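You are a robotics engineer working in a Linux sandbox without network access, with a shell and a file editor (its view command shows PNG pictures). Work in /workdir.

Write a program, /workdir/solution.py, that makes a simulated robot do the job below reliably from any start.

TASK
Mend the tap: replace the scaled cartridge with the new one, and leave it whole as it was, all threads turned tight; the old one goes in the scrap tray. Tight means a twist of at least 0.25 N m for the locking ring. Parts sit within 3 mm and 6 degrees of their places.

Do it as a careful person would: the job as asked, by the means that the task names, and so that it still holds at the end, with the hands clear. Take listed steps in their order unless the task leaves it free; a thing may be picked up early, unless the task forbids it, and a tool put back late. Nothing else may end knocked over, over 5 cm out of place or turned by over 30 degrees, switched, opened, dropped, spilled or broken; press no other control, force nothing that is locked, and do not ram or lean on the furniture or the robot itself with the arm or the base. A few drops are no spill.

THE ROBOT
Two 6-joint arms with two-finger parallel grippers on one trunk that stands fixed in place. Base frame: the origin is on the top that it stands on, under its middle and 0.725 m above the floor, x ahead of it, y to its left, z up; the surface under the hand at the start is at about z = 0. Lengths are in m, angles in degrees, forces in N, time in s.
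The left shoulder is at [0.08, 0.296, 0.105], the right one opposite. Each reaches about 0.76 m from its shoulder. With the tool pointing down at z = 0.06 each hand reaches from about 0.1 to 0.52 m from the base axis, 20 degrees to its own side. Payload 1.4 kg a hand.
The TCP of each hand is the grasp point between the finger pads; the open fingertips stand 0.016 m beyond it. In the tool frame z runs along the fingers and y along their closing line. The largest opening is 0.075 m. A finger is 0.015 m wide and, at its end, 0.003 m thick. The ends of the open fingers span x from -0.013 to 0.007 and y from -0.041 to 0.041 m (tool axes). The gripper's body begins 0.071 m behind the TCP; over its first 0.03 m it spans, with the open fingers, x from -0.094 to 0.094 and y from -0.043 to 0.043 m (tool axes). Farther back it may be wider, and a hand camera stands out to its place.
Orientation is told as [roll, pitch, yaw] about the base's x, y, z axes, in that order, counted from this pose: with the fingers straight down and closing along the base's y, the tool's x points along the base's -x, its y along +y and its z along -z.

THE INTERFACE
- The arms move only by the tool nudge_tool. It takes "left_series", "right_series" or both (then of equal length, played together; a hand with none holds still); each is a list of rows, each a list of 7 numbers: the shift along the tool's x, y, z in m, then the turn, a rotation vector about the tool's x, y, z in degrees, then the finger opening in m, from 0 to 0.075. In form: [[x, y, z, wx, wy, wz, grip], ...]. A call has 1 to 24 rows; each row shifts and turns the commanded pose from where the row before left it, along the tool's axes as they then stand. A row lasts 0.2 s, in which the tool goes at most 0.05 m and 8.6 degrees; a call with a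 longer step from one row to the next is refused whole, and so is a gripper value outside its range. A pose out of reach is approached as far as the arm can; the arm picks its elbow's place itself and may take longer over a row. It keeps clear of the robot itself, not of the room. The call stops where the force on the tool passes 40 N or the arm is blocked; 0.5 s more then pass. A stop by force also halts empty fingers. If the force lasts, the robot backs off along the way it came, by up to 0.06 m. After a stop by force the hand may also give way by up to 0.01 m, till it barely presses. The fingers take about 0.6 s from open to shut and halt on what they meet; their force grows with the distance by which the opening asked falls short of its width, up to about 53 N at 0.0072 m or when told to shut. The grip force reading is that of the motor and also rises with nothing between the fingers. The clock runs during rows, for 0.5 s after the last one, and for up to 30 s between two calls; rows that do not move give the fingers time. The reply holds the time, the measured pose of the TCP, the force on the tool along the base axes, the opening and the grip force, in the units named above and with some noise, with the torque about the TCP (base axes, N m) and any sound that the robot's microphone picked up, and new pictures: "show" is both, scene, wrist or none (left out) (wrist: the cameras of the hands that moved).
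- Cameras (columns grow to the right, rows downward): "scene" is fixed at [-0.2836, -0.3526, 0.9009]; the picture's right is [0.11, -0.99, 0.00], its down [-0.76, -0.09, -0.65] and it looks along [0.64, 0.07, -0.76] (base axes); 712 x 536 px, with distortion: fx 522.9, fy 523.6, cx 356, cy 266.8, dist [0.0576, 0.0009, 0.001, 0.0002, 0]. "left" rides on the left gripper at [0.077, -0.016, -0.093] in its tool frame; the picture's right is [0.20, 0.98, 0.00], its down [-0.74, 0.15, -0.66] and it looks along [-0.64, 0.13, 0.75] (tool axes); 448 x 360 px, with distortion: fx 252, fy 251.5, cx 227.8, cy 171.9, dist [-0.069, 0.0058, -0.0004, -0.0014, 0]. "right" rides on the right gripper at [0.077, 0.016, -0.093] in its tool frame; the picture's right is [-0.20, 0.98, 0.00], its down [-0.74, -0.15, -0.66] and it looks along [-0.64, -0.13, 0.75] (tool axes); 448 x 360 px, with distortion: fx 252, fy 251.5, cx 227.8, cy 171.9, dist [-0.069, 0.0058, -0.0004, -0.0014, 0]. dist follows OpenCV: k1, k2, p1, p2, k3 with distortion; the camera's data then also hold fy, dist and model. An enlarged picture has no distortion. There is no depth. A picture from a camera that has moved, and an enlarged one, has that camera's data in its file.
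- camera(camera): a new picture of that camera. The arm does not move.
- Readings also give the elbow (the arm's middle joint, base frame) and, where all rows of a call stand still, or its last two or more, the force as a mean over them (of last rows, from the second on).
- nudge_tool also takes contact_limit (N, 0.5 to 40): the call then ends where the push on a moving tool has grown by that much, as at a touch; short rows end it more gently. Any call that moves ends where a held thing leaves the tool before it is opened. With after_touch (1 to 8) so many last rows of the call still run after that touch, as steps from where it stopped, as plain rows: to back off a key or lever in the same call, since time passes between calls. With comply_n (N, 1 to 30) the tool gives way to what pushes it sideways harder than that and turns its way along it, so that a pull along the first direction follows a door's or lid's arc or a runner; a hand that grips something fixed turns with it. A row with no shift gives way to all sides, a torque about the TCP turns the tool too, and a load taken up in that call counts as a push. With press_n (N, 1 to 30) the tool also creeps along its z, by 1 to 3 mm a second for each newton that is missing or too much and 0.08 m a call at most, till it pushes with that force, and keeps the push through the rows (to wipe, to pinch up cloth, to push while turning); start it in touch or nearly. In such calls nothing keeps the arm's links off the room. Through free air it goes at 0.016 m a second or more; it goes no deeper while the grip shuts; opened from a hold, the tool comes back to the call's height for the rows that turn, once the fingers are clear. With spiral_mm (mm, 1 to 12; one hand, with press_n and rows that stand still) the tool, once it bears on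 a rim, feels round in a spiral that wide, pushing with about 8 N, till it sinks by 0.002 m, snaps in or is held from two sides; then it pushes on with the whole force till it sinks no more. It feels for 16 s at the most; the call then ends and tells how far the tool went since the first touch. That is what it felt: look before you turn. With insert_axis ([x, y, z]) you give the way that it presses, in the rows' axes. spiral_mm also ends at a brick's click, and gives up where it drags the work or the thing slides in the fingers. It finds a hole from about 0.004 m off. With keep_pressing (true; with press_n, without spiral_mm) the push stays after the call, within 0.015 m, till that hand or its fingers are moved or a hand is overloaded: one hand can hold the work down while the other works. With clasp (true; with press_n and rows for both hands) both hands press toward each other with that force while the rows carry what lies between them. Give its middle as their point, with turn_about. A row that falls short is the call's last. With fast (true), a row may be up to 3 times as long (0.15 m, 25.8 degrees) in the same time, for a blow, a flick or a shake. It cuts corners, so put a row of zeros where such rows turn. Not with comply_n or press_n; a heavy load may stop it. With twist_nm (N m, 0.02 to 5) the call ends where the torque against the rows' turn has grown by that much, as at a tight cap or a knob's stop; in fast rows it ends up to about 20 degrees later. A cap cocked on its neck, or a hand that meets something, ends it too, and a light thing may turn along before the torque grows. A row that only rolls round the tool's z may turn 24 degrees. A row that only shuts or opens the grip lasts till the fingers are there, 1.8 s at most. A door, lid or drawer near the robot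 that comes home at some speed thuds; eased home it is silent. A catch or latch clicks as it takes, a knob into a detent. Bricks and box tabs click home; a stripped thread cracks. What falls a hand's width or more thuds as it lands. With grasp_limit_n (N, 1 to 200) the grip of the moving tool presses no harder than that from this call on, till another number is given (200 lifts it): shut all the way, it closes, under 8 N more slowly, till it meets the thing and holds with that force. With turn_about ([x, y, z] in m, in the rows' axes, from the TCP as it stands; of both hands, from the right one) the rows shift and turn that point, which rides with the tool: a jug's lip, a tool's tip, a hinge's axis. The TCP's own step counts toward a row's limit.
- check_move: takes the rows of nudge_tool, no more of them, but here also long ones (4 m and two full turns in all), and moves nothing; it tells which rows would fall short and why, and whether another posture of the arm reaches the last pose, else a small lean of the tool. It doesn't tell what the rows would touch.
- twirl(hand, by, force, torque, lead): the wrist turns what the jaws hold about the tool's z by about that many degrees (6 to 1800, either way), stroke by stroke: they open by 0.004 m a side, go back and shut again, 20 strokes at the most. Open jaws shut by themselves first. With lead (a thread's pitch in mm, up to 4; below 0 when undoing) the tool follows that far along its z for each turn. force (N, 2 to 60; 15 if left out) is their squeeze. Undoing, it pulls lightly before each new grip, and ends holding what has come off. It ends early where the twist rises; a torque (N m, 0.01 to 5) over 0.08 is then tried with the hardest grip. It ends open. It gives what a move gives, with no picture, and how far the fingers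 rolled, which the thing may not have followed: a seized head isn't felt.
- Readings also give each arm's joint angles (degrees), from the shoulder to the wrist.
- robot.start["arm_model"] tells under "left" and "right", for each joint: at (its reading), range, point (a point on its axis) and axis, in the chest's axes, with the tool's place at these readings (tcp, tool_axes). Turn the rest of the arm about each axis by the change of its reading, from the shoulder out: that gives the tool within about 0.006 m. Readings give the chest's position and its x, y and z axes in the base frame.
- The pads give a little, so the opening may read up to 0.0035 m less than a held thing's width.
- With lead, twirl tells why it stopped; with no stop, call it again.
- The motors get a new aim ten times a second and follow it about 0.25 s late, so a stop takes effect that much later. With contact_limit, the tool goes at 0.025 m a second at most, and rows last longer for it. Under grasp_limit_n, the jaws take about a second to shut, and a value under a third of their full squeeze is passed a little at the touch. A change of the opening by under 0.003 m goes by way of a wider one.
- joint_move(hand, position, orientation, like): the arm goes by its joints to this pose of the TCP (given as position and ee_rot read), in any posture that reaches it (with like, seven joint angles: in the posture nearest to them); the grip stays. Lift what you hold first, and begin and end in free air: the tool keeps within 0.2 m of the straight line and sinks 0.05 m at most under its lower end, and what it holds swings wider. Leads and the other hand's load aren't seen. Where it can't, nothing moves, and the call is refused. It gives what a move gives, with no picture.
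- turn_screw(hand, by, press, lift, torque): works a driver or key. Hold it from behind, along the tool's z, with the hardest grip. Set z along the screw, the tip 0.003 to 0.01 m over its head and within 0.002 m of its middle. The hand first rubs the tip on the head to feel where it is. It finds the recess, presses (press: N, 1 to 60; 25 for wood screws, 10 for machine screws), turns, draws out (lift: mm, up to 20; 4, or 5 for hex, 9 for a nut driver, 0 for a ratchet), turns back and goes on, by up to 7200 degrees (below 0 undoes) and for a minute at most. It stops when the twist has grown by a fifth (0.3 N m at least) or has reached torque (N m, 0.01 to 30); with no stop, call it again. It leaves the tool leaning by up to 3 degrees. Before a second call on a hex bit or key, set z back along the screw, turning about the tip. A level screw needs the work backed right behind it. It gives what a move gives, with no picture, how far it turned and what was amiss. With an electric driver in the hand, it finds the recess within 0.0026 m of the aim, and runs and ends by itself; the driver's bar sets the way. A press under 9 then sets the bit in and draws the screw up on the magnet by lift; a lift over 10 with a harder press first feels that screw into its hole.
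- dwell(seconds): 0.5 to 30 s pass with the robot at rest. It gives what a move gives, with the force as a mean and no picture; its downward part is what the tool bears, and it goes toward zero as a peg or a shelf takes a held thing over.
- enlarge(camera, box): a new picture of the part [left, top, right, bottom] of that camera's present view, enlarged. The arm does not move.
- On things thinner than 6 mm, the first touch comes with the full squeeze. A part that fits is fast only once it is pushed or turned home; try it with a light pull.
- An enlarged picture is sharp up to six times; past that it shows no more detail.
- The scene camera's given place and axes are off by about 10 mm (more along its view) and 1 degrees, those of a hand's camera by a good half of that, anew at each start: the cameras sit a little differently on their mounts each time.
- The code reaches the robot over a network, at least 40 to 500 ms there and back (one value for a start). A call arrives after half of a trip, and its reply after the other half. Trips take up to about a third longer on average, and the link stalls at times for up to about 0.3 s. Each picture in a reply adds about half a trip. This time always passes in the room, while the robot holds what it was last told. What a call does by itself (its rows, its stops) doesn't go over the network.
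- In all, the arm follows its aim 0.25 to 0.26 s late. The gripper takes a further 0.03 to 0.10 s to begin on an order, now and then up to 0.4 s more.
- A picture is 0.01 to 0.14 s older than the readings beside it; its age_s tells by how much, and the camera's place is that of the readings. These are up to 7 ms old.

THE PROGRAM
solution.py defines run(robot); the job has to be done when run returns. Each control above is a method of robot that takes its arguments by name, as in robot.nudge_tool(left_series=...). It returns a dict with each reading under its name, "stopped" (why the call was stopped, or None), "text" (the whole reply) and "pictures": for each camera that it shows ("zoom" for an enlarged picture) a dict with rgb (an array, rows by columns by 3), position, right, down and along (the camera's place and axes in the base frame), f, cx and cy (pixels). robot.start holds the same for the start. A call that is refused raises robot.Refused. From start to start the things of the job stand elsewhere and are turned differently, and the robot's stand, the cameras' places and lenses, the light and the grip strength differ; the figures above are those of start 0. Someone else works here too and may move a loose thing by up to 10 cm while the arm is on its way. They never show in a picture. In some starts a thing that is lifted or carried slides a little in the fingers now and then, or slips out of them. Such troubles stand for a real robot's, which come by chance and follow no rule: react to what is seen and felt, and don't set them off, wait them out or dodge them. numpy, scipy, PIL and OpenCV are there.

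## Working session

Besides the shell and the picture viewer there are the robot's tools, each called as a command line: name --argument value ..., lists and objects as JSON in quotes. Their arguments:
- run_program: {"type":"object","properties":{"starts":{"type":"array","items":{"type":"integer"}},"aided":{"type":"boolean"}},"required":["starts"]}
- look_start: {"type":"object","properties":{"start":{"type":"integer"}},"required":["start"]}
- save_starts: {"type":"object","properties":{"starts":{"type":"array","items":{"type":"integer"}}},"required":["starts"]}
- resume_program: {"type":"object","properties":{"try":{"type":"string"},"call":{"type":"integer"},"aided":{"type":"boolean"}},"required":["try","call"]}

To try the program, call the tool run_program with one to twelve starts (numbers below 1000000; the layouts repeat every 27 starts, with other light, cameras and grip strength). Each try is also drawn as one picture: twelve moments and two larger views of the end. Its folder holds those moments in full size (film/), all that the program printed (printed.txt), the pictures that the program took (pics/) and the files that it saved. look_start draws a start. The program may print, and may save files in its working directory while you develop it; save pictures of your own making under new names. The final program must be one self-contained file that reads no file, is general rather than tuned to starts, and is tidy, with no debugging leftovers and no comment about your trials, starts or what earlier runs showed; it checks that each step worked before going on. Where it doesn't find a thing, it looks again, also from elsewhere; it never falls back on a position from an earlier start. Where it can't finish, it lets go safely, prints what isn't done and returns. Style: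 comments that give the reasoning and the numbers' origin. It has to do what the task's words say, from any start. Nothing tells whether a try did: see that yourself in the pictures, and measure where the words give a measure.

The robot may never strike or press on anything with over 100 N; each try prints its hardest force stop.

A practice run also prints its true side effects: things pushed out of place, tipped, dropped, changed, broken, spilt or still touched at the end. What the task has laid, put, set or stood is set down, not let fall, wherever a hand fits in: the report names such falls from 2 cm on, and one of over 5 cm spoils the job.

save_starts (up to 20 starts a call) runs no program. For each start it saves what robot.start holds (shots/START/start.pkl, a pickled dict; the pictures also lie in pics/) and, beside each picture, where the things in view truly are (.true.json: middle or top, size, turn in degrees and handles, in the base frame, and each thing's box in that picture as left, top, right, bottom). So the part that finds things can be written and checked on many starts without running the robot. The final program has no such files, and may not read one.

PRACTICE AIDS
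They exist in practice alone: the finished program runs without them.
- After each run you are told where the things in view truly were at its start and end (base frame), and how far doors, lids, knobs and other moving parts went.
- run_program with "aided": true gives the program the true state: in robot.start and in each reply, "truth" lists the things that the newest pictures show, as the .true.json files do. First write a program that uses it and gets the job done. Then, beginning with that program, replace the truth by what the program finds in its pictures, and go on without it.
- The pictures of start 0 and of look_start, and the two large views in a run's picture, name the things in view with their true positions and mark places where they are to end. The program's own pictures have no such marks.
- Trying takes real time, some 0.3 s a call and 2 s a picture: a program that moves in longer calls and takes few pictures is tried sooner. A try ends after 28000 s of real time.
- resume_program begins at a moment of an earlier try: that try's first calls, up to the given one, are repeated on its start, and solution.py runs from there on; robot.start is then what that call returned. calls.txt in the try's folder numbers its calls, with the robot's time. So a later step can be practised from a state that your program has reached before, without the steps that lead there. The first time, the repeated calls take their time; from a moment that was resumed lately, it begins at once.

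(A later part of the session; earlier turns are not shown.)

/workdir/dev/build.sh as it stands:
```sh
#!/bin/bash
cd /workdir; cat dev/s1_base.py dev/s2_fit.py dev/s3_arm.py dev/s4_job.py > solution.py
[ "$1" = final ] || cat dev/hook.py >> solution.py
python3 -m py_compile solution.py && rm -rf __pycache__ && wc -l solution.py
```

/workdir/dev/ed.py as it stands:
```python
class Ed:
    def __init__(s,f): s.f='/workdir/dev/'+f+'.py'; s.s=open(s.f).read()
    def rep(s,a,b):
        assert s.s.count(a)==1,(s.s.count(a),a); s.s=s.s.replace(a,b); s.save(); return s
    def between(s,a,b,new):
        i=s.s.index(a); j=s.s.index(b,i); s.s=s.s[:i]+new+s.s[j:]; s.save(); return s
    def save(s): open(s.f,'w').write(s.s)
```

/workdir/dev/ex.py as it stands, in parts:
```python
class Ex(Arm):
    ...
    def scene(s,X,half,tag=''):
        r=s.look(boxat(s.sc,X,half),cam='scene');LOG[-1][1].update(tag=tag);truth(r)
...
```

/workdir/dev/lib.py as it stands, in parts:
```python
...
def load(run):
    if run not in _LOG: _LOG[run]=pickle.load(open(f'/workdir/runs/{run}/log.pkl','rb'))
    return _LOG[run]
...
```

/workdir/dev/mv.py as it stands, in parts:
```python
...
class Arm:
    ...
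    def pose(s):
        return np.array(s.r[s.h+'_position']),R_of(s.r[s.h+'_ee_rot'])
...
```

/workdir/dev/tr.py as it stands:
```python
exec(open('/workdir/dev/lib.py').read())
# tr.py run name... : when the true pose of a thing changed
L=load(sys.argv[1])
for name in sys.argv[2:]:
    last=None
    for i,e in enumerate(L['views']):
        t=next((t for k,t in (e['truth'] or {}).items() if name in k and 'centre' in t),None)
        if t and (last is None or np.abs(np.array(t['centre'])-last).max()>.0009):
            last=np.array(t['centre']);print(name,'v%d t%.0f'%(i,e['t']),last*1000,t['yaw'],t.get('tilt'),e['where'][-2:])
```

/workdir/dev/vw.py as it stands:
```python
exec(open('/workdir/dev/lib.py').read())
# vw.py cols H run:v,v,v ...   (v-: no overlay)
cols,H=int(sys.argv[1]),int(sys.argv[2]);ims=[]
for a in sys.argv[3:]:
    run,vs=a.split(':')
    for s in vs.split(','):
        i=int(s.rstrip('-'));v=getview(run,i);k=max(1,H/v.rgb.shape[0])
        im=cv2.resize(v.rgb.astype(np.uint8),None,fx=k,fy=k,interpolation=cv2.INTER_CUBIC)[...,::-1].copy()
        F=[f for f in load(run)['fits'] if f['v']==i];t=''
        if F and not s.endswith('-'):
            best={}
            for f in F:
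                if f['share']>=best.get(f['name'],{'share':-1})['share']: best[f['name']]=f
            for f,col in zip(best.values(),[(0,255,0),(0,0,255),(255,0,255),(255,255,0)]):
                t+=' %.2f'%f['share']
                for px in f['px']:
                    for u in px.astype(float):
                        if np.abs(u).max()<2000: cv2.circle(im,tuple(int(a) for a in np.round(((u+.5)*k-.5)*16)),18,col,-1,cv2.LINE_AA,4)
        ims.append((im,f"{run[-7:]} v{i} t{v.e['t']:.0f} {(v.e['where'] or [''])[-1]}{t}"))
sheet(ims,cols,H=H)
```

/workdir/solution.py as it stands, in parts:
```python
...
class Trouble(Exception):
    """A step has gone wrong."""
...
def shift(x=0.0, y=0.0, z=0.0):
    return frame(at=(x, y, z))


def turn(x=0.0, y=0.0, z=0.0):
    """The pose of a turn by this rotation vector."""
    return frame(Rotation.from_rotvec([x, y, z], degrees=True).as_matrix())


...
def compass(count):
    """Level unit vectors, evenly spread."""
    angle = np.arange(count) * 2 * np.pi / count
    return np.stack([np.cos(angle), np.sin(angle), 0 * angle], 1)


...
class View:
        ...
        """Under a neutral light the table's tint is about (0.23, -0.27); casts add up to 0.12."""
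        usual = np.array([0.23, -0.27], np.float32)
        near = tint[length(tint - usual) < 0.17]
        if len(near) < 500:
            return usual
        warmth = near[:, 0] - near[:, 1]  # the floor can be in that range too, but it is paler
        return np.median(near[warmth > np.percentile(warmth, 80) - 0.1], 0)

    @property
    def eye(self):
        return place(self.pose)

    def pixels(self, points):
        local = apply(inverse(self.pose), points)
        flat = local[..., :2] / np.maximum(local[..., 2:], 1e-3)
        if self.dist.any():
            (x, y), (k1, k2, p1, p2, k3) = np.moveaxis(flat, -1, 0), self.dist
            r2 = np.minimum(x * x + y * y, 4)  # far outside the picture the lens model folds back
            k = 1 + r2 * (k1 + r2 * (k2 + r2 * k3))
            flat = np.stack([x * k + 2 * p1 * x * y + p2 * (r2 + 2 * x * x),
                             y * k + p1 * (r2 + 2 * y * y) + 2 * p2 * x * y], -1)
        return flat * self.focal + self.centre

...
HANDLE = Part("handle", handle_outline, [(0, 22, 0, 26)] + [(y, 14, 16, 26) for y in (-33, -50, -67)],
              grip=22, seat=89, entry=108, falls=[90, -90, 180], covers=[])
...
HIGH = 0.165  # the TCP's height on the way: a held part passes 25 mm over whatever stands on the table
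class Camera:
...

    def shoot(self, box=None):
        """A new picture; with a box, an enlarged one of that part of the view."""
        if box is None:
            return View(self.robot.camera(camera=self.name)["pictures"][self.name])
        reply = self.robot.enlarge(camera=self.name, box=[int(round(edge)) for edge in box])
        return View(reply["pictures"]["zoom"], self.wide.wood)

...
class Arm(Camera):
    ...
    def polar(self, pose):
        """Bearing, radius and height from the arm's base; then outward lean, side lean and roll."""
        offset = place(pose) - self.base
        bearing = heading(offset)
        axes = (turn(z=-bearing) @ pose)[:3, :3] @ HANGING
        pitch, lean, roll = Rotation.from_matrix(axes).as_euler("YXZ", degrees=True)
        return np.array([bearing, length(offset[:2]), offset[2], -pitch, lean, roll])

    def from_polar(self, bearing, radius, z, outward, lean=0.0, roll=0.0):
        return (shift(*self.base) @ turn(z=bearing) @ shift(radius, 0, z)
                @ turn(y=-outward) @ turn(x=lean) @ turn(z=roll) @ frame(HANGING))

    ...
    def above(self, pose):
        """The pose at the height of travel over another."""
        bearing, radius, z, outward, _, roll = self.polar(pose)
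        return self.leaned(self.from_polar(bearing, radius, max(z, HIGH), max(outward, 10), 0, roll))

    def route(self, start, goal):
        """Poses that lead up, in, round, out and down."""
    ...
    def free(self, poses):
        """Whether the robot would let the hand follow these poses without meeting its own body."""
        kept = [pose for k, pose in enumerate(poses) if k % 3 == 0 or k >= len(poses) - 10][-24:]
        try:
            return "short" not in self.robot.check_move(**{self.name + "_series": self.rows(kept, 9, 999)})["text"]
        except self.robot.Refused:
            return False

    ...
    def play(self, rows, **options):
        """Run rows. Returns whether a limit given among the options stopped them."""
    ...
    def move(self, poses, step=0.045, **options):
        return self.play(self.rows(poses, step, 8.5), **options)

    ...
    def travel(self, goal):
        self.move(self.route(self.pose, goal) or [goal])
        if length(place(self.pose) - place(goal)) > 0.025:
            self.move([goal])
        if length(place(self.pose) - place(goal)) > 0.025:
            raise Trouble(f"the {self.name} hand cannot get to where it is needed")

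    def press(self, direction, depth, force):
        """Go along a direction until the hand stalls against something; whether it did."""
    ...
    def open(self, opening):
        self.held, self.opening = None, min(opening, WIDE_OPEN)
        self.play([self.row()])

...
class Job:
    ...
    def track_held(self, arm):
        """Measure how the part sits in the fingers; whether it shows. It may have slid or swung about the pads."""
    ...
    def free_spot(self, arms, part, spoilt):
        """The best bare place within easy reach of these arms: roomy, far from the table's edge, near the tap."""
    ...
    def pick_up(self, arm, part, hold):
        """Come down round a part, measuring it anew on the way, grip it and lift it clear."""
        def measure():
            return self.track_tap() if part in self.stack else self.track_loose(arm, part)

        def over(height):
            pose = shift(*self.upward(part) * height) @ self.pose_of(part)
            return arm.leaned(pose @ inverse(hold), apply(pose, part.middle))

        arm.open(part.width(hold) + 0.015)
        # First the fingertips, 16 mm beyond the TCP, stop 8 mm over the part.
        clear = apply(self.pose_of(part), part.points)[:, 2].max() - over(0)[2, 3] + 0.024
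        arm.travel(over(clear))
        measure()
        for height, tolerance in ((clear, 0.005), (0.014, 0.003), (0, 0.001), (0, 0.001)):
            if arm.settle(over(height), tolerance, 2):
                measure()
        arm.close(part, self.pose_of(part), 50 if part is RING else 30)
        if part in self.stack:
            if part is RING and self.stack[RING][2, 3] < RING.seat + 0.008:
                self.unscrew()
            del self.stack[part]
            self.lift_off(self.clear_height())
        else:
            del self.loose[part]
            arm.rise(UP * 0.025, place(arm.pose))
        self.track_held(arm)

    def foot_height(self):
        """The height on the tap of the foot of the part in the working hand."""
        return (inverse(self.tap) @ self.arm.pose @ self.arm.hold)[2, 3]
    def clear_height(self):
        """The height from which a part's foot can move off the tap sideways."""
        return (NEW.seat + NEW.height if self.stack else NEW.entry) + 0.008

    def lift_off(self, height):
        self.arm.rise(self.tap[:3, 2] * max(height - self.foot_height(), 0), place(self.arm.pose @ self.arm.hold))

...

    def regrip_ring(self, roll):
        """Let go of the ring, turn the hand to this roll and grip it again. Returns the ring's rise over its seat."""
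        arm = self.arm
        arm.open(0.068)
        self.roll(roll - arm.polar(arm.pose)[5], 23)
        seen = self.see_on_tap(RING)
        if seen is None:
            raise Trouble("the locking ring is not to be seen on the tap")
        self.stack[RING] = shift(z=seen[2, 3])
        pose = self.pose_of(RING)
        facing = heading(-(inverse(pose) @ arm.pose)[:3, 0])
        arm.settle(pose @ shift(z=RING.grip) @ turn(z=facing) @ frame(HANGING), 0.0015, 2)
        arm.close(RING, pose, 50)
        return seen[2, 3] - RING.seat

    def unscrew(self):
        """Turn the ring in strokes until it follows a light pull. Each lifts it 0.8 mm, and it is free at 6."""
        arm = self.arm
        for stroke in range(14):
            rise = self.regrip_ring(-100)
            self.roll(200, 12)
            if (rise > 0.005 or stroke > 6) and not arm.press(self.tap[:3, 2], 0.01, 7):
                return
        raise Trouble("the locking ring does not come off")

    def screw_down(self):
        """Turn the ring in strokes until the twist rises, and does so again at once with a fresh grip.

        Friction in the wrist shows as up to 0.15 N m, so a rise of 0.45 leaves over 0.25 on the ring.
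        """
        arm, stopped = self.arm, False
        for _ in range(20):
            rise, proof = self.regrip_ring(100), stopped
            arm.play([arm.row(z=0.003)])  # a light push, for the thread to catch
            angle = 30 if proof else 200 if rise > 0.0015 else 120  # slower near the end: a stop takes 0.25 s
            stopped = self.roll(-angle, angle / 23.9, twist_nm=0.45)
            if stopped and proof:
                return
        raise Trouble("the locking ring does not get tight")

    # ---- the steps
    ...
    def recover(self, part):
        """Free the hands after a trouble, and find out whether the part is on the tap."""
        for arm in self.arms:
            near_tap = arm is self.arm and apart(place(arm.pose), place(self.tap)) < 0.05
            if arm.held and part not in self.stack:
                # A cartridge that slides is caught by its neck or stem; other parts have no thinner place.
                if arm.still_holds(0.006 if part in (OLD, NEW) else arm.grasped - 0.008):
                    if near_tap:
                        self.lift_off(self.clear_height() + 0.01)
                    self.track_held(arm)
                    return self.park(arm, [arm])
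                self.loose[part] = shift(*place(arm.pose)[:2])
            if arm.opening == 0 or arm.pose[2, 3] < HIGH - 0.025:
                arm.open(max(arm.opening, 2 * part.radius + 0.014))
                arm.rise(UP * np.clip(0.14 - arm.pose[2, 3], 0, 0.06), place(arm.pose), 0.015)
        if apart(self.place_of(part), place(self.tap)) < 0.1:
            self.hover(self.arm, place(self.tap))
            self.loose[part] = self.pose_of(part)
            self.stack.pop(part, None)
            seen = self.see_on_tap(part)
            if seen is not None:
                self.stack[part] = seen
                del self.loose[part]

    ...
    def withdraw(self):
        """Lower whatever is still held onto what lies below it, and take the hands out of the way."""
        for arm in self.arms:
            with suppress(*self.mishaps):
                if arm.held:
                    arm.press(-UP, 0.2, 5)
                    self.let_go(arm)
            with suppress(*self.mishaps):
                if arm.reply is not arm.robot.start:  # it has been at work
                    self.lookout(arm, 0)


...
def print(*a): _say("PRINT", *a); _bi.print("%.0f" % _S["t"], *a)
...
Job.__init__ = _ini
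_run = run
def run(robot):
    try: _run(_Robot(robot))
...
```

```bash
cd /workdir; cat > /tmp/e.py <<'EOF'
exec(open('/workdir/dev/ed.py').read())
e=Ed('s3_arm')
e.rep('''    def shoot(self, box=None):
        for _ in range(3):''','''    @property
    def idle(self):
        """Whether the arm has not moved yet."""
        return self.reply is self.robot.start

    def shoot(self, box=None):
        for _ in range(3):''')
e=Ed('s4_job')
e.rep('''                if arm.reply is not arm.robot.start:  # it has been at work
''','''                if not arm.idle:
''')
e.rep('''                    if near_tap:
                        self.lift_off(self.clear_height() + 0.01)
                    self.track_held(arm)
''','''                    self.track_held(arm)
                    if near_tap:
                        self.lift_off(self.clear_height() + 0.01)
''')
e.rep('if arm.opening == 0 or arm.pose[2, 3] < HIGH - 0.025:','if not arm.idle and (arm.opening == 0 or arm.pose[2, 3] < HIGH - 0.025):')
e.rep('''    def regrip_ring(self, roll):''','''    def stroke_ends(self):
        """The rolls between which the hand can turn: the wrist allows 100 degrees either way, the mast maybe less."""
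        def roomy(roll):
            poses = [arm.pose @ turn(z=now - step) for step in np.linspace(now, roll, 6)]
            return arm.free(poses + [shift(*step * 0.005) @ poses[-1] for step in compass(4)])

        arm = self.arm
        now = arm.polar(arm.pose)[5]
        return [next(filter(roomy, np.linspace(end, now, 12)), now) for end in (-100, 100)]

    def regrip_ring(self, roll):''')
e.between('''        """Turn the ring in strokes until it follows''','''    def screw_down''','''        """Turn the ring in strokes until it follows a light pull. A turn lifts it 1.5 mm, and it is free at 6."""
        first, last = self.stroke_ends()
        for stroke in range(30):
            rise = self.regrip_ring(first)
            self.roll(last - first, 12)
            if (rise > 0.005 or stroke * (last - first) > 1300) and not self.arm.press(self.tap[:3, 2], 0.01, 7):
                return
        raise Trouble("the locking ring does not come off")

''')
e.between('''        arm, stopped = self.arm, False''','''        raise Trouble("the locking ring does not get tight")''','''        arm, stopped = self.arm, False
        last, first = self.stroke_ends()
        for _ in range(30):
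            rise, proof = self.regrip_ring(first), stopped
            arm.play([arm.row(z=0.003)])  # a light push, for the thread to catch
            angle = 30 if proof else 200 if rise > 0.0015 else 120  # slower near the end: a stop takes 0.25 s
            stopped = self.roll(-min(angle, first - last), angle / 23.9, twist_nm=0.45)
            if stopped and proof:
                return
''')
e=Ed('hook')
e.rep('''_run = run
''','''import os as _os, json as _js
_TEST = _js.load(open("/workdir/dev/test.json")) if _os.path.exists("/workdir/dev/test.json") else {}
_pick = Job.pick_up
def _pk_up(self, arm, part, hold):
    _pick(self, arm, part, hold)
    rng = _S.setdefault("rng", np.random.default_rng(int(self.scene.robot.start["pictures"]["scene"]["rgb"].sum())))
    todo = _S.setdefault("drops", [n for n in _TEST.get("drop", []) if rng.random() < _TEST.get("p", 1)])
    if part.name not in todo: return
    todo.remove(part.name)
    spot = self.free_spot([arm], part, []); b, r = arm.polar(shift(*spot))[:2]
    if rng.random() < _TEST.get("natural", .5):
        rows = arm.rows(arm.route(arm.pose, arm.above(arm.from_polar(b, r, HIGH, 10))), 0.045, 8.5); k = int(rng.integers(0, max(1, len(rows) - 2)))
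        for row in rows[k:]: row[6] = 0.07
        print("TEST natural drop", part.name, k, len(rows)); arm.play(rows + rows[-1:] * 0 + [[0.] * 6 + [0.07]])
    else:
        roll = rng.choice([-90, 90, 0] if part is HANDLE else [0, 0, 45]); out = rng.uniform(55, 80); z = rng.uniform(.075, .11)
        arm.travel(arm.from_polar(b, max(r, .3), HIGH, 12, 0, roll)); arm.move([arm.from_polar(b, max(r, .3) + .02, HIGH, out, 0, roll), arm.from_polar(b, max(r, .3) + .02, z, out, 0, roll)])
        print("TEST tilted drop", part.name, roll, round(out), round(z, 3)); held = arm.held; arm.held = None
        arm.play([[0.] * 6 + [0.075], [0., 0, -.04, 0, 0, 0, .075]]); arm.opening = .075; arm.move([arm.from_polar(b, max(r, .3), HIGH, out, 0, roll), arm.from_polar(b, max(r, .3), HIGH, 12, 0, roll)])
        arm.opening = 0.; arm.held = held; raise Trouble("test drop " + part.name)
Job.pick_up = _pk_up
_run = run
''')
EOF
python3 /tmp/e.py; echo '{"drop":["handle","cover dome","locking ring","scaled cartridge","new cartridge"],"p":0.6,"natural":0.4}' > dev/test.json; dev/build.sh; grep -n "def screw_down" -A18 solution.py
```

```text
1735 solution.py
1495:    def screw_down(self):
1496-        """Turn the ring in strokes until the twist rises, and does so again at once with a fresh grip.
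1497-
1498-        Friction in the wrist shows as up to 0.15 N m, so a rise of 0.45 leaves over 0.25 on the ring.
1499-        """
1500-        arm, stopped = self.arm, False
1501-        last, first = self.stroke_ends()
1502-        for _ in range(30):
1503-            rise, proof = self.regrip_ring(first), stopped
1504-            arm.play([arm.row(z=0.003)])  # a light push, for the thread to catch
1505-            angle = 30 if proof else 200 if rise > 0.0015 else 120  # slower near the end: a stop takes 0.25 s
1506-            stopped = self.roll(-min(angle, first - last), angle / 23.9, twist_nm=0.45)
1507-            if stopped and proof:
1508-                return
1509-        raise Trouble("the locking ring does not get tight")
1510-
1511-    # ---- the steps
1512-
1513-    def strip(self, part):
```

run_program --starts '[57,32,34,36,41,46,48,45,33,35,40,42]' --aided true

```text
start 57: the program ran to its end; ended at 1488 s after 981 calls; force stops 0; side effects: none; picture: runs/017_start57/film.png
truly, at the start (base frame, m): new cartridge middle [0.15, -0.194, 0.033], turned -129.0 degrees; cover dome middle [0.075, -0.1, 0.07], turned 90.0 degrees; tap handle middle [0.103, -0.1, 0.103], turned 90.0 degrees; scrap tray top [0.274, 0.252, 0.004], turned 93.0 degrees; scrap tray middle [0.274, 0.252, 0.011], turned 93.0 degrees
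truly, at the end (base frame, m): cover dome middle [0.075, -0.1, 0.07], turned -118.0 degrees; tap handle middle [0.103, -0.1, 0.103], turned 90.0 degrees; scaled cartridge middle [0.267, 0.256, 0.037], turned 139.0 degrees; scrap tray top [0.274, 0.252, 0.004], turned 93.0 degrees; scrap tray middle [0.274, 0.252, 0.011], turned 93.0 degrees
95 TEST tilted drop cover dome 45 80 0.088
100 Trouble: test drop cover dome.
995 Trouble: the hands cannot get at the cover dome.
1269 Trouble: the hands cannot get at the cover dome.
1487 The tap is mended.

start 32: the program ran to its end; ended at 242 s after 204 calls; force stops 0; side effects: none; picture: runs/017_start32/film.png
truly, at the start (base frame, m): new cartridge middle [0.125, -0.036, 0.033], turned 24.0 degrees; cover dome middle [0.301, -0.124, 0.07], turned -45.0 degrees; tap handle middle [0.281, -0.144, 0.103], turned -45.0 degrees; scrap tray top [0.387, -0.565, 0.004], turned -48.0 degrees; scrap tray middle [0.387, -0.565, 0.011], turned -48.0 degrees; leaflet middle [0.552, 0.031, 0.133], turned -49.0 degrees
truly, at the end (base frame, m): new cartridge middle [0.125, -0.036, 0.033], turned 24.0 degrees; locking ring middle [0.301, -0.124, 0.069], turned -45.0 degrees; cover dome middle [0.306, -0.119, 0.091], turned -45.0 degrees; tap handle middle [0.362, -0.328, 0.018], turned -5.0 degrees; scrap tray top [0.387, -0.565, 0.004], turned -48.0 degrees; leaflet middle [0.552, 0.031, 0.133], turned -49.0 degrees; scrap tray middle [0.387, -0.565, 0.011], turned -48.0 degrees
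42 TEST tilted drop handle 90 72 0.085
46 Trouble: test drop handle.
124 TEST natural drop cover dome 0 11
128 Trouble: the cover dome slipped.
160 Trouble: the right hand cannot see the cover dome.
194 Trouble: the right hand cannot see the cover dome.
226 Trouble: the right hand cannot see the cover dome.
242 Not done: strip the cover dome.
242 Not done: strip the locking ring.
242 Not done: scrap the scaled cartridge.
242 Not done: refit the new cartridge.
242 Not done: refit the locking ring.
242 Not done: refit the cover dome.
242 Not done: refit the handle.

start 34: the program ran to its end; ended at 521 s after 411 calls; force stops 0; side effects: none; picture: runs/017_start34/film.png
truly, at the start (base frame, m): new cartridge middle [0.355, 0.06, 0.033], turned -76.0 degrees; cover dome middle [0.371, -0.194, 0.07], turned -45.0 degrees; tap handle middle [0.351, -0.214, 0.103], turned -45.0 degrees; scrap tray top [0.525, -0.513, 0.004], turned -35.0 degrees; scrap tray middle [0.525, -0.513, 0.011], turned -35.0 degrees; leaflet middle [0.699, -0.034, 0.133], turned -52.0 degrees
truly, at the end (base frame, m): new cartridge middle [0.355, 0.06, 0.033], turned -76.0 degrees; locking ring middle [0.259, -0.488, 0.013], turned -9.0 degrees; cover dome middle [0.321, -0.373, 0.018], turned -86.0 degrees; tap handle middle [0.252, -0.075, 0.013], turned 140.0 degrees; scaled cartridge middle [0.371, -0.194, 0.075], turned -45.0 degrees; scrap tray top [0.525, -0.513, 0.004], turned -35.0 degrees; scrap tray middle [0.525, -0.513, 0.011], turned -35.0 degrees
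58 TEST tilted drop handle 90 65 0.101
62 Trouble: test drop handle.
solution.py:1639: UserWarning: Gimbal lock detected. Setting third angle to zero since it is not possible to uniquely determine all angles.
  if isinstance(x, (list, tuple)): return "(" + ",".join(_show(i) for i in x[:4]) + ")"
259 TEST natural drop cover dome 3 11
263 Trouble: the cover dome slipped.
286 Trouble: the right hand cannot see the cover dome.
428 TEST tilted drop locking ring 0 59 0.083
431 Trouble: test drop locking ring.
457 Trouble: the right hand cannot see the locking ring.
484 Trouble: the right hand cannot see the locking ring.
512 Trouble: the right hand cannot see the locking ring.
521 Not done: strip the locking ring.
521 Not done: scrap the scaled cartridge.
521 Not done: refit the new cartridge.
521 Not done: refit the locking ring.
521 Not done: refit the cover dome.
521 Not done: refit the handle.

start 36: the program ran to its end; ended at 456 s after 403 calls; force stops 0; side effects: none; picture: runs/017_start36/film.png
truly, at the start (base frame, m): new cartridge middle [0.267, -0.116, 0.033], turned -36.0 degrees; cover dome middle [0.336, -0.23, 0.07], turned -45.0 degrees; tap handle middle [0.316, -0.25, 0.103], turned -45.0 degrees; scrap tray top [0.456, -0.585, 0.004], turned -92.0 degrees; scrap tray middle [0.456, -0.585, 0.011], turned -92.0 degrees; leaflet middle [0.626, -0.086, 0.133], turned -59.0 degrees
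truly, at the end (base frame, m): new cartridge middle [0.217, -0.047, 0.018], turned -35.0 degrees; locking ring middle [0.242, 0.1, 0.025], turned 65.0 degrees; cover dome middle [0.212, -0.52, 0.018], turned -112.0 degrees; tap handle middle [0.285, -0.401, 0.013], turned -80.0 degrees; scaled cartridge middle [0.447, -0.578, 0.021], turned 54.0 degrees; scrap tray top [0.456, -0.585, 0.004], turned -92.0 degrees; scrap tray middle [0.456, -0.585, 0.011], turned -92.0 degrees; leaflet middle [0.626, -0.086, 0.133], turned -59.0 degrees
237 TEST tilted drop locking ring 0 74 0.102
241 Trouble: test drop locking ring.
279 Trouble: the hands cannot get at the scaled cartridge.
329 TEST tilted drop scaled cartridge 0 76 0.11
333 Trouble: test drop scaled cartridge.
400 TEST tilted drop new cartridge 0 64 0.088
404 Trouble: test drop new cartridge.
419 Trouble: the hands cannot get at the new cartridge.
436 Trouble: the hands cannot get at the new cartridge.
451 Trouble: the hands cannot get at the new cartridge.
456 Not done: refit the new cartridge.
456 Not done: refit the locking ring.
456 Not done: refit the cover dome.
456 Not done: refit the handle.

start 41: the program ran to its end; ended at 267 s after 227 calls; force stops 2, the hardest at 40 N; side effects: mx dome on the floor; picture: runs/017_start41/film.png
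truly, at the start (base frame, m): new cartridge middle [0.214, 0.045, 0.033], turned -168.0 degrees; cover dome middle [0.265, -0.088, 0.07], turned -45.0 degrees; tap handle middle [0.245, -0.108, 0.103], turned -45.0 degrees; scrap tray top [0.483, -0.479, 0.004], turned -83.0 degrees; scrap tray middle [0.483, -0.479, 0.011], turned -83.0 degrees; leaflet middle [0.477, 0.116, 0.133], turned -48.0 degrees
truly, at the end (base frame, m): new cartridge middle [0.183, 0.011, 0.033], turned -157.0 degrees; locking ring middle [0.265, -0.088, 0.069], turned -45.0 degrees; tap handle middle [0.291, -0.251, 0.013], turned -165.0 degrees; scaled cartridge middle [0.265, -0.088, 0.075], turned -45.0 degrees; scrap tray top [0.446, -0.622, 0.004], turned -100.0 degrees; leaflet middle [0.497, -0.293, 0.133], turned -76.0 degrees; scrap tray middle [0.446, -0.622, 0.011], turned -100.0 degrees
68 TEST natural drop cover dome 13 16
73 Trouble: the cover dome slipped.
115 Trouble: the hands cannot get at the cover dome.
148 Trouble: the right hand cannot see the cover dome.
202 Trouble: the right hand was stopped: stopped in row 20 (right hand): the force on the tool passed its limit at 40 N (the readings are from after the stop); the commanded pose is now the measured one.
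220 Trouble: the cover dome is not where it was.
239 Trouble: the right hand was stopped: stopped in row 20 (right hand): the force on the tool passed its limit at 40 N (the readings are from after the stop); the commanded pose is now the measured one.
256 Trouble: the cover dome is not where it was.
267 Not done: strip the cover dome.
267 Not done: strip the locking ring.
267 Not done: scrap the scaled cartridge.
267 Not done: refit the new cartridge.
267 Not done: refit the locking ring.
267 Not done: refit the cover dome.
267 Not done: refit the handle.

start 46: the program ran to its end; ended at 495 s after 332 calls; force stops 0; side effects: none; picture: runs/017_start46/film.png
truly, at the start (base frame, m): new cartridge middle [0.149, 0.017, 0.033], turned -60.0 degrees; cover dome middle [0.301, -0.124, 0.07], turned -45.0 degrees; tap handle middle [0.281, -0.144, 0.103], turned -45.0 degrees; scrap tray top [0.421, -0.56, 0.004], turned -42.0 degrees; scrap tray middle [0.421, -0.56, 0.011], turned -42.0 degrees; leaflet middle [0.621, 0.017, 0.133], turned -35.0 degrees
truly, at the end (base frame, m): new cartridge middle [0.149, 0.017, 0.033], turned -60.0 degrees; locking ring middle [0.301, -0.124, 0.069], turned -45.0 degrees; cover dome middle [0.312, -0.114, 0.09], turned -46.0 degrees; tap handle middle [0.287, -0.38, 0.013], turned -104.0 degrees; scaled cartridge middle [0.301, -0.124, 0.075], turned -45.0 degrees; scrap tray top [0.421, -0.56, 0.004], turned -42.0 degrees; scrap tray middle [0.421, -0.56, 0.011], turned -42.0 degrees
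82 TEST natural drop cover dome 2 11
86 Trouble: the cover dome slipped.
127 Trouble: the right hand cannot see the cover dome.
175 Trouble: the right hand cannot see the cover dome.
277 Trouble: the left hand cannot see the cover dome.
399 Trouble: the left hand cannot see the cover dome.
476 Trouble: the left hand cannot see the cover dome.
495 Not done: strip the cover dome.
495 Not done: strip the locking ring.
495 Not done: scrap the scaled cartridge.
495 Not done: refit the new cartridge.
495 Not done: refit the locking ring.
495 Not done: refit the cover dome.
495 Not done: refit the handle.

start 48: the program ran to its end; ended at 222 s after 226 calls; force stops 0; side effects: none; picture: runs/017_start48/film.png
truly, at the start (base frame, m): new cartridge middle [0.083, -0.108, 0.033], turned 66.0 degrees; cover dome middle [0.23, -0.124, 0.07], turned -45.0 degrees; tap handle middle [0.21, -0.144, 0.103], turned -45.0 degrees; scrap tray top [0.282, -0.492, 0.004], turned -22.0 degrees; scrap tray middle [0.282, -0.492, 0.011], turned -22.0 degrees; leaflet middle [0.505, 0.116, 0.133], turned -39.0 degrees
truly, at the end (base frame, m): new cartridge middle [0.083, -0.108, 0.033], turned 66.0 degrees; locking ring middle [0.23, -0.124, 0.069], turned -45.0 degrees; cover dome middle [0.063, -0.051, 0.028], turned 173.0 degrees; tap handle middle [0.318, -0.251, 0.013], turned -79.0 degrees; scaled cartridge middle [0.23, -0.124, 0.075], turned -45.0 degrees; scrap tray top [0.282, -0.492, 0.004], turned -22.0 degrees; scrap tray middle [0.282, -0.492, 0.011], turned -22.0 degrees; leaflet middle [0.608, 0.091, 0.133], turned -56.0 degrees
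58 TEST natural drop cover dome 4 9
61 Trouble: the cover dome slipped.
108 Trouble: the right hand cannot see the cover dome.
197 Trouble: the left hand cannot see the cover dome.
210 Trouble: the left hand was stopped: stopped in row 2 (left hand): the arm was blocked; the commanded pose is now the measured one.
216 Trouble: the left hand was stopped: stopped in row 4 (left hand): the arm was blocked (hand on something outside); the commanded pose is now the measured one.
218 Trouble: the left hand was stopped: stopped in row 4 (left hand): the arm was blocked (hand on something outside); the commanded pose is now the measured one.
220 Trouble: the left hand was stopped: stopped in row 4 (left hand): the arm was blocked (hand on something outside); the commanded pose is now the measured one.
222 Not done: strip the cover dome.
222 Not done: strip the locking ring.
222 Not done: scrap the scaled cartridge.
222 Not done: refit the new cartridge.
222 Not done: refit the locking ring.
222 Not done: refit the cover dome.
222 Not done: refit the handle.

start 45: the program ran to its end; ended at 1630 s after 1012 calls; force stops 1, the hardest at 43 N; side effects: mx worn was dropped, not set down; picture: runs/017_start45/film.png
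truly, at the start (base frame, m): new cartridge middle [0.362, 0.307, 0.033], turned 7.0 degrees; cover dome middle [0.275, -0.05, 0.07], turned -90.0 degrees; tap handle middle [0.247, -0.05, 0.103], turned -90.0 degrees; scrap tray top [0.215, -0.495, 0.004], turned -123.0 degrees; scrap tray middle [0.215, -0.495, 0.011], turned -123.0 degrees; leaflet middle [0.59, 0.041, 0.133], turned -91.0 degrees
truly, at the end (base frame, m): new cartridge middle [0.276, -0.05, 0.075], turned 170.0 degrees; locking ring middle [0.275, -0.05, 0.069], turned -47.0 degrees; cover dome middle [0.275, -0.05, 0.07], turned -94.0 degrees; tap handle middle [0.247, -0.05, 0.103], turned -90.0 degrees; scrap tray top [0.215, -0.495, 0.004], turned -123.0 degrees; scrap tray middle [0.215, -0.495, 0.011], turned -123.0 degrees; leaflet middle [0.59, 0.041, 0.133], turned -91.0 degrees
45 TEST tilted drop handle 0 74 0.079
50 Trouble: test drop handle.
250 TEST natural drop locking ring 9 24
257 Trouble: the locking ring slipped.
313 Trouble: the right hand was stopped: stopped in row 2 (right hand): the force on the tool passed its limit at 43 N (the readings are from after the stop); the commanded pose is now the measured one.
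379 TEST natural drop scaled cartridge 6 12
384 Trouble: the scaled cartridge slipped.
610 Trouble: the scaled cartridge was not found.
846 Trouble: the scaled cartridge was not found.
1086 Trouble: the scaled cartridge was not found.
1131 TEST natural drop new cartridge 10 13
1136 Trouble: the new cartridge slipped.
1630 Not done: scrap the scaled cartridge.

start 33: the program ran to its end; ended at 1158 s after 976 calls; force stops 0; side effects: none; picture: runs/017_start33/film.png
truly, at the start (base frame, m): new cartridge middle [0.24, 0.208, 0.033], turned -124.0 degrees; cover dome middle [0.275, -0.05, 0.07], turned -90.0 degrees; tap handle middle [0.247, -0.05, 0.103], turned -90.0 degrees; scrap tray middle [0.219, -0.418, 0.011], turned -95.0 degrees; leaflet middle [0.637, -0.059, 0.133], turned -79.0 degrees
truly, at the end (base frame, m): new cartridge middle [0.275, -0.05, 0.075], turned -105.0 degrees; locking ring middle [0.275, -0.05, 0.069], turned 103.0 degrees; cover dome middle [0.275, -0.05, 0.07], turned 63.0 degrees; tap handle middle [0.339, -0.196, 0.013], turned 125.0 degrees; scaled cartridge middle [0.217, -0.419, 0.037], turned -173.0 degrees; scrap tray top [0.219, -0.418, 0.004], turned -95.0 degrees; scrap tray middle [0.219, -0.418, 0.011], turned -95.0 degrees
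32 TEST natural drop handle 2 9
36 Trouble: the handle slipped.
105 TEST tilted drop cover dome 0 80 0.095
109 Trouble: test drop cover dome.
336 TEST tilted drop new cartridge 45 77 0.097
339 Trouble: test drop new cartridge.
862 Trouble: the hands cannot get at the cover dome.
1045 Trouble: the handle is not where it was.
1073 Trouble: the hand cannot bring the handle to its seat.
1106 Trouble: the hand cannot bring the handle to its seat.
1140 Trouble: the hand cannot bring the handle to its seat.
1158 Not done: refit the handle.

start 35: the program ran to its end; ended at 660 s after 319 calls; force stops 0; side effects: none; picture: runs/017_start35/film.png
truly, at the start (base frame, m): new cartridge middle [0.178, -0.032, 0.033], turned 139.0 degrees; cover dome middle [0.301, -0.124, 0.07], turned -45.0 degrees; tap handle middle [0.281, -0.144, 0.103], turned -45.0 degrees; scrap tray top [0.473, -0.542, 0.004], turned -96.0 degrees; scrap tray middle [0.473, -0.542, 0.011], turned -96.0 degrees; leaflet middle [0.567, 0.166, 0.133], turned -51.0 degrees
truly, at the end (base frame, m): new cartridge middle [0.178, -0.032, 0.033], turned 139.0 degrees; cover dome middle [0.301, -0.124, 0.07], turned -45.0 degrees; tap handle middle [0.511, -0.382, 0.018], turned -37.0 degrees; scaled cartridge middle [0.301, -0.124, 0.075], turned -45.0 degrees; scrap tray top [0.473, -0.542, 0.004], turned -96.0 degrees; leaflet middle [0.567, 0.166, 0.133], turned -51.0 degrees; scrap tray middle [0.473, -0.542, 0.011], turned -96.0 degrees
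54 TEST tilted drop handle -90 65 0.09
58 Trouble: test drop handle.
278 Trouble: the right hand cannot see the handle.
solution.py:1639: UserWarning: Gimbal lock detected. Setting third angle to zero since it is not possible to uniquely determine all angles.
  if isinstance(x, (list, tuple)): return "(" + ",".join(_show(i) for i in x[:4]) + ")"
388 Trouble: the left hand cannot see the handle.
464 Trouble: the right hand cannot see the handle.
538 Trouble: the left hand cannot see the handle.
633 Trouble: the left hand cannot see the handle.
660 Not done: strip the handle.
660 Not done: strip the cover dome.
660 Not done: strip the locking ring.
660 Not done: scrap the scaled cartridge.
660 Not done: refit the new cartridge.
660 Not done: refit the locking ring.
660 Not done: refit the cover dome.
660 Not done: refit the handle.

start 40: the program ran to its end; ended at 871 s after 641 calls; force stops 0; side effects: none; picture: runs/017_start40/film.png
truly, at the start (base frame, m): new cartridge middle [0.085, -0.085, 0.033], turned -166.0 degrees; cover dome middle [0.301, -0.124, 0.07], turned -45.0 degrees; tap handle middle [0.281, -0.144, 0.103], turned -45.0 degrees; scrap tray top [0.458, -0.574, 0.004], turned -29.0 degrees; leaflet middle [0.513, 0.096, 0.133], turned -38.0 degrees; scrap tray middle [0.458, -0.574, 0.011], turned -29.0 degrees
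truly, at the end (base frame, m): cover dome middle [0.301, -0.124, 0.07], turned 47.0 degrees; tap handle middle [0.281, -0.144, 0.103], turned -45.0 degrees; scaled cartridge middle [0.458, -0.579, 0.037], turned 145.0 degrees; scrap tray top [0.458, -0.574, 0.004], turned -29.0 degrees; leaflet middle [0.513, 0.096, 0.133], turned -38.0 degrees; scrap tray middle [0.458, -0.574, 0.011], turned -29.0 degrees
40 TEST tilted drop handle -90 72 0.093
45 Trouble: test drop handle.
124 TEST tilted drop cover dome 45 71 0.081
128 Trouble: test drop cover dome.
295 TEST tilted drop locking ring 0 60 0.107
298 Trouble: test drop locking ring.
413 TEST natural drop new cartridge 5 11
418 Trouble: the new cartridge slipped.
871 The tap is mended.

start 42: the program ran to its end; ended at 1108 s after 729 calls; force stops 0; side effects: none; picture: runs/017_start42/film.png
truly, at the start (base frame, m): new cartridge middle [0.105, -0.055, 0.033], turned -169.0 degrees; cover dome middle [0.301, -0.194, 0.07], turned -45.0 degrees; tap handle middle [0.281, -0.214, 0.103], turned -45.0 degrees; scrap tray top [0.466, -0.649, 0.004], turned -59.0 degrees; leaflet middle [0.571, -0.065, 0.133], turned -36.0 degrees; scrap tray middle [0.466, -0.649, 0.011], turned -59.0 degrees
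truly, at the end (base frame, m): new cartridge middle [0.3, -0.194, 0.075], turned -57.0 degrees; locking ring middle [0.301, -0.194, 0.069], turned -24.0 degrees; cover dome middle [0.188, -0.059, 0.028], turned -118.0 degrees; tap handle middle [0.313, -0.354, 0.013], turned -89.0 degrees; scaled cartridge middle [0.47, -0.65, 0.037], turned 81.0 degrees; scrap tray top [0.463, -0.647, 0.004], turned -60.0 degrees; scrap tray middle [0.463, -0.647, 0.011], turned -60.0 degrees
83 TEST tilted drop cover dome 0 72 0.081
87 Trouble: test drop cover dome.
288 TEST natural drop scaled cartridge 5 11
293 Trouble: the scaled cartridge slipped.
solution.py:1669: UserWarning: Gimbal lock detected. Setting third angle to zero since it is not possible to uniquely determine all angles.
  if out is not None and not isinstance(out, View): _say("=", _show(out))
solution.py:1666: UserWarning: Gimbal lock detected. Setting third angle to zero since it is not possible to uniquely determine all angles.
  _say(name.upper(), *map(_show, a)); _S["depth"] += 1; _S.setdefault("stack", []).append(name)
480 TEST tilted drop new cartridge 45 58 0.101
484 Trouble: test drop new cartridge.
solution.py:1639: UserWarning: Gimbal lock detected. Setting third angle to zero since it is not possible to uniquely determine all angles.
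  if isinstance(x, (list, tuple)): return "(" + ",".join(_show(i) for i in x[:4]) + ")"
908 Trouble: the left hand cannot see the cover dome.
978 Trouble: the hands cannot get at the cover dome.
1016 Trouble: the right hand cannot see the cover dome.
1060 Trouble: the hands cannot get at the cover dome.
1101 Trouble: the hands cannot get at the cover dome.
1108 Not done: refit the cover dome.
1108 Not done: refit the handle.
```

```bash
cd /workdir; for r in runs/01[3456]_*; do grep -H -i -B1 -E "PRINT.*slip" $r/log.txt 2>/dev/null | sed -E 's/ +/ /g; s/runs.//; s/.log.txt//' | cut -c1-230; done
```

```text
015_start18- 83.8 #82 r 6r d=[-42. 56.6 8.4] w=[ -3.8 0.3 -16.7] g=0 -> p=[ 271.4 -201. 164.7] e=[0.3, -10.2, 24.7] F=[2.3, 0.8, 0.4] Tz=0.06 o=12.2 heard: thud stopped in row 6 (right hand): the held thing left the tool; the comm
015_start18: 83.8 PRINT Trouble: the handle slipped.
015_start6- 316.6 #237 l 12r d=[ -65.1 -149.6 -89.1] w=[ 4.8 -15. 37.7] g=0 -> p=[142.3 116.1 167.9] e=[0.0, -12.7, -66.4] F=[-0.5, 1.2, -1.2] Tz=-0.08 o=0.0 heard: thud stopped in row 12 (left hand): the held thing left the tool;
015_start6: 316.6 PRINT Trouble: the new cartridge slipped.
016_start30- 246.5 #184 r 5r d=[ 0.1 0. -27.6] w=[ 0. -0. 0.] g=0 -> p=[ 65.2 -83.1 114.8] e=[-0.3, -4.9, 77.6] F=[-0.7, -2.1, -0.3] Tz=0.03 o=7.9 stopped in row 5 (right hand): the held thing left the tool; the commanded pose is 
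016_start30: 246.5 PRINT Trouble: the scaled cartridge slipped.
```

```bash
cd /workdir; for a in "32 dome" "34 dome" "34 ring" "41 dome" "46 dome" "48 dome" "35 handle"; do set -- $a; echo "== $a"; python3 dev/tr.py 017_start$1 $2 | tail -7; done
```

```text
== 32 dome
dome v0 t0 [ 301. -124.   70.] -45.0 0 ['find_tap']
dome v31 t124 [ 302. -123.  133.] -45.0 1 ['pick_up', 'track_held']
dome v32 t136 [ 306. -119.   91.] -45.0 22 ['locate', 'hover']
== 34 dome
dome v0 t0 [ 371. -194.   70.] -45.0 0 ['find_tap']
dome v80 t259 [ 372. -194.  133.] -45.0 0 ['pick_up', 'track_held']
dome v81 t270 [ 358. -202.   90.] -45.0 38 ['locate', 'hover']
dome v113 t311 [ 358. -203.  134.] -43.0 37 ['pick_up', 'track_held']
dome v114 t315 [ 321. -377.  163.] -88.0 26 ['park', 'set_down']
dome v116 t317 [ 319. -376.   50.] -86.0 1 ['set_down', 'track_held']
dome v117 t330 [ 321. -373.   18.] -86.0 0 ['pick_up', 'track_tap']
== 34 ring
ring v122 t351 [ 371. -194.   70.] 153.0 0 ['see_on_tap', 'track_tap']
ring v123 t362 [ 371. -194.   71.] -8.0 0 ['see_on_tap', 'track_tap']
ring v125 t384 [ 371. -194.   72.] 31.0 0 ['see_on_tap', 'track_tap']
ring v126 t395 [ 371. -194.   73.] -130.0 0 ['see_on_tap', 'track_tap']
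ring v127 t407 [ 371. -194.   74.] 68.0 0 ['see_on_tap', 'track_tap']
ring v128 t418 [ 372. -194.  131.] -94.0 0 ['pick_up', 'track_held']
ring v129 t438 [ 259. -488.   13.] -9.0 180 ['locate', 'hover']
== 41 dome
dome v0 t0 [265. -88.  70.] -45.0 0 ['find_tap']
dome v21 t68 [267. -87. 133.] -45.0 0 ['pick_up', 'track_held']
dome v22 t80 [1079. -408. -696.] -147.0 90 ['locate', 'hover']
== 46 dome
dome v0 t0 [ 301. -124.   70.] -45.0 0 ['find_tap']
dome v20 t82 [ 301. -123.  135.] -45.0 0 ['pick_up', 'track_held']
dome v21 t96 [ 312. -114.   90.] -46.0 39 ['locate', 'hover']
== 48 dome
dome v0 t0 [ 230. -124.   70.] -45.0 0 ['find_tap']
dome v20 t58 [ 231. -123.  133.] -45.0 0 ['pick_up', 'track_held']
dome v21 t68 [ 63. -51.  28.] 173.0 90 ['locate', 'hover']
== 35 handle
handle v0 t0 [ 281. -144.  103.] -45.0 0 ['find_tap']
handle v19 t46 [ 284. -141.  125.] -45.0 2 ['pick_up', 'track_held']
handle v20 t68 [ 511. -382.   18.] -37.0 90 ['locate', 'hover']
```

```bash
cd /workdir; f() { grep -E " (seek|fit) v" runs/$1/log.txt | awk -v a=$2 -v b=$3 '$1+0>=a && $1+0<=b' | sed -E 's/ +/ /g; s/moved.*->//' | cut -c1-110 | head -$4; }; echo 34; f 017_start34 431 460 22; echo 35; f 017_start35 58 100 14; echo 32; f 017_start32 128 160 24
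```

```text
34
 437.8 seek v130 ring 0.42/61  <[ 251. -485.8 -7.8][ 1.5 0.4 -0. ]>
 437.8 seek v130 ring 0.35/51  <[ 256.9 -492.1 22. ][ 179.2 0.1 -180. ]>
 437.8 seek v131 ring 0.42/60  <[ 250.4 -485.7 -7.7][ 1.4 1.6 -0. ]>
 437.8 seek v131 ring 0.38/54  <[ 257.1 -492.2 21.6][ 179.5 0.2 -180. ]>
 437.8 seek v132 ring 0.14/16  <[ 244.2 -620. 0.9][0.1 1.6 0. ]>
 437.8 seek v132 ring 0.23/26  <[ 247.4 -601. 24.2][ -33.5 88.6 -165.7]>
 437.8 seek v133 ring 0.13/19  <[ 156.7 -531.3 1.4][ 0.4 -0.1 0. ]>
 437.8 seek v133 ring 0.27/39  <[ 157.6 -511.3 22.9][ -19.8 87.6 -152.5]>
 437.8 seek v134 ring 0.55/46  <[ 320.2 -376. 3.7][-0.2 0.7 -0. ]>
 437.8 seek v134 ring 0.36/31  <[ 321.9 -377.8 27.5][-179.7 -0.8 180. ]>
 437.8 seek v135 ring 0.13/11  <[ 302.1 -677.6 1.8][-0.1 1. -0. ]>
 437.8 seek v135 ring 0.23/21  <[ 298.5 -654.9 24.5][-61.2 89. 178.7]>
 437.8 seek v136 ring 0.10/14  <[ 528.8 -834.6 0. ][-0.4 1. -0. ]>
 437.8 seek v136 ring 0.20/29  <[ 546.2 -779.1 27.5][ -33.9 89. -170. ]>
 437.8 seek v138 ring 0.38/56  <[ 252.9 -469.8 1.1][1.7 0.3 0. ]>
 437.8 seek v138 ring 0.27/39  <[ 251.9 -475. 28.2][ 179.9 -0.2 -180. ]>
 437.8 seek v139 ring 0.52/77  <[ 251.5 -448.7 -1.3][-0.6 -1. 0. ]>
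 437.8 seek v139 ring 0.65/96  <[ 251.1 -448.9 25.2][-179.4 1.2 -178.9]>
 447.6 seek v141 ring 0.26/37  <[ 243.4 -472.3 -1.4][ 0.3 0.8 -0. ]>
 447.6 seek v141 ring 0.38/55  <[ 242.5 -470.3 24.1][-115.7 89. -172.5]>
 447.6 seek v142 ring 0.41/59  <[ 256.9 -491. 0.2][1.2 1.3 0. ]>
 447.6 seek v142 ring 0.41/59  <[ 244.4 -472.7 22.6][ -52.1 88.9 -109.2]>
35
 68.0 seek v21 handle 0.24/24  <[ 379.8 -281.8 -0.6][ 2.3 3.9 41.8]>
 68.0 seek v21 handle 0.17/16  <[ 366.2 -314.7 23.9][114.9 79.9 145.4]>
 68.0 seek v22 handle 0.18/17  <[ 453.3 -352. 2.7][ 2.6 3.5 40.3]>
 68.0 seek v22 handle 0.30/24  <[ 457. -359.8 34.1][ 178.1 -3.4 -140.2]>
 68.0 seek v23 handle 0.34/29  <[495.6 -63.5 2.8][-0.1 3.6 28.6]>
 68.0 seek v23 handle 0.46/32  <[526.3 -45.6 25.3][ 179.9 -6.3 -147.5]>
 68.0 seek v24 handle 0.24/26  <[ 455.2 -600.2 6.3][ -1.2 -2.6 176. ]>
 68.0 seek v24 handle 0.31/26  <[ 479.8 -611.4 25.1][-176.6 -1.6 83.4]>
 68.0 seek v25 handle 0.15/17  <[ 456.2 -618.1 4.9][ -2.7 -3.2 179.3]>
 68.0 seek v25 handle 0.21/17  <[ 478.1 -633.1 31.3][-178.7 3.8 -3.8]>
 68.0 seek v26 handle 0.33/37  <[ 767.8 -426.7 -0. ][ -3.8 -3.5 -138.5]>
 68.0 seek v26 handle 0.38/31  <[ 745.1 -436.9 28.1][-179.2 3.4 38.4]>
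 68.0 seek v27 handle 0.26/26  <[ 510.7 -682.9 3.6][ 3.4 1.5 37.1]>
 68.0 seek v27 handle 0.43/20  <[ 524.7 -714.1 29.7][ 73.9 -77.6 -38.8]>
32
 135.5 seek v33 dome 0.10/12  <[149. -93.5 1.7][-0.9 1.8 -0. ]>
 135.5 seek v33 dome 0.32/47  <[127.6 -80.1 27.9][-134.4 88. -154.1]>
 135.5 seek v34 dome 0.45/46  <[124.7 -30.6 -3.2][-0.3 1.8 -0. ]>
 135.5 seek v34 dome 0.29/29  <[105.4 -39.4 28.3][ -86.3 88.3 -109.4]>
 135.5 seek v35 dome 0.23/27  <[ 268.6 -148. 0.1][-1.3 1.7 -0. ]>
 135.5 seek v35 dome 0.38/36  <[ 267.3 -144.6 28.6][ 57.3 88.3 -166.3]>
 135.5 seek v36 dome 0.17/20  <[ -7.1 -29.8 -0.8][-1. 1.4 -0. ]>
 135.5 seek v36 dome 0.24/35  <[ -4.5 -56.5 28.8][ 149.3 88. -118.4]>
 135.5 seek v37 dome 0.28/32  <[ 271.5 -155.8 2.9][-1.1 1.6 0. ]>
 135.5 seek v37 dome 0.31/45  <[ 268.5 -160.2 27. ][-175.8 87.1 167.7]>
 135.5 seek v38 dome 0.40/41  <[ 344. -105.6 3.3][1.7 2.9 0. ]>
 135.5 seek v38 dome 0.40/38  <[380.9 -80.3 30.9][-106.6 88.2 -179.6]>
 135.5 seek v39 dome 0.37/37  <[406.1 -85.6 3.9][-0.5 2. -0. ]>
 135.5 seek v39 dome 0.47/49  <[380.4 -77.7 30. ][-124.6 88.2 177.8]>
 135.5 seek v41 dome 0.20/23  <[ 144.2 -103. -1.1][-1.6 -0.5 0. ]>
 135.5 seek v41 dome 0.41/60  <[101.1 -92.3 27.3][ -0. 89.7 -29.2]>
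 135.5 seek v42 dome 0.18/20  <[ 76.2 -107.2 0.8][-0.2 -0.3 0. ]>
 135.5 seek v42 dome 0.75/111  <[ 89.7 -109.6 30.4][ -0.2 85.3 -25.1]>
 148.6 seek v44 dome 0.10/11  <[ 121.7 -115.2 0.3][-1.1 1.6 -0. ]>
 148.6 seek v44 dome 0.28/41  <[ 95.4 -82.8 27.4][-138.5 87.8 -152.2]>
 148.6 seek v45 dome 0.35/40  <[125.6 -33.1 -2.1][-1.3 1.8 -0. ]>
 148.6 seek v45 dome 0.32/23  <[141.3 -45.9 24.1][ 92.2 88.4 -110.4]>
 148.6 seek v46 dome 0.23/19  <[ 12.4 -22.8 1. ][-1. 0.9 -0. ]>
 148.6 seek v46 dome 0.24/33  <[ 1.6 -60.2 30. ][ 80.4 89. 172.5]>
```

```bash
cd /workdir; python3 dev/vw.py 4 300 017_start34:129-,130-,131,142- 017_start35:20-,21- 017_start32:32-,42
```

```text
(no output)
```

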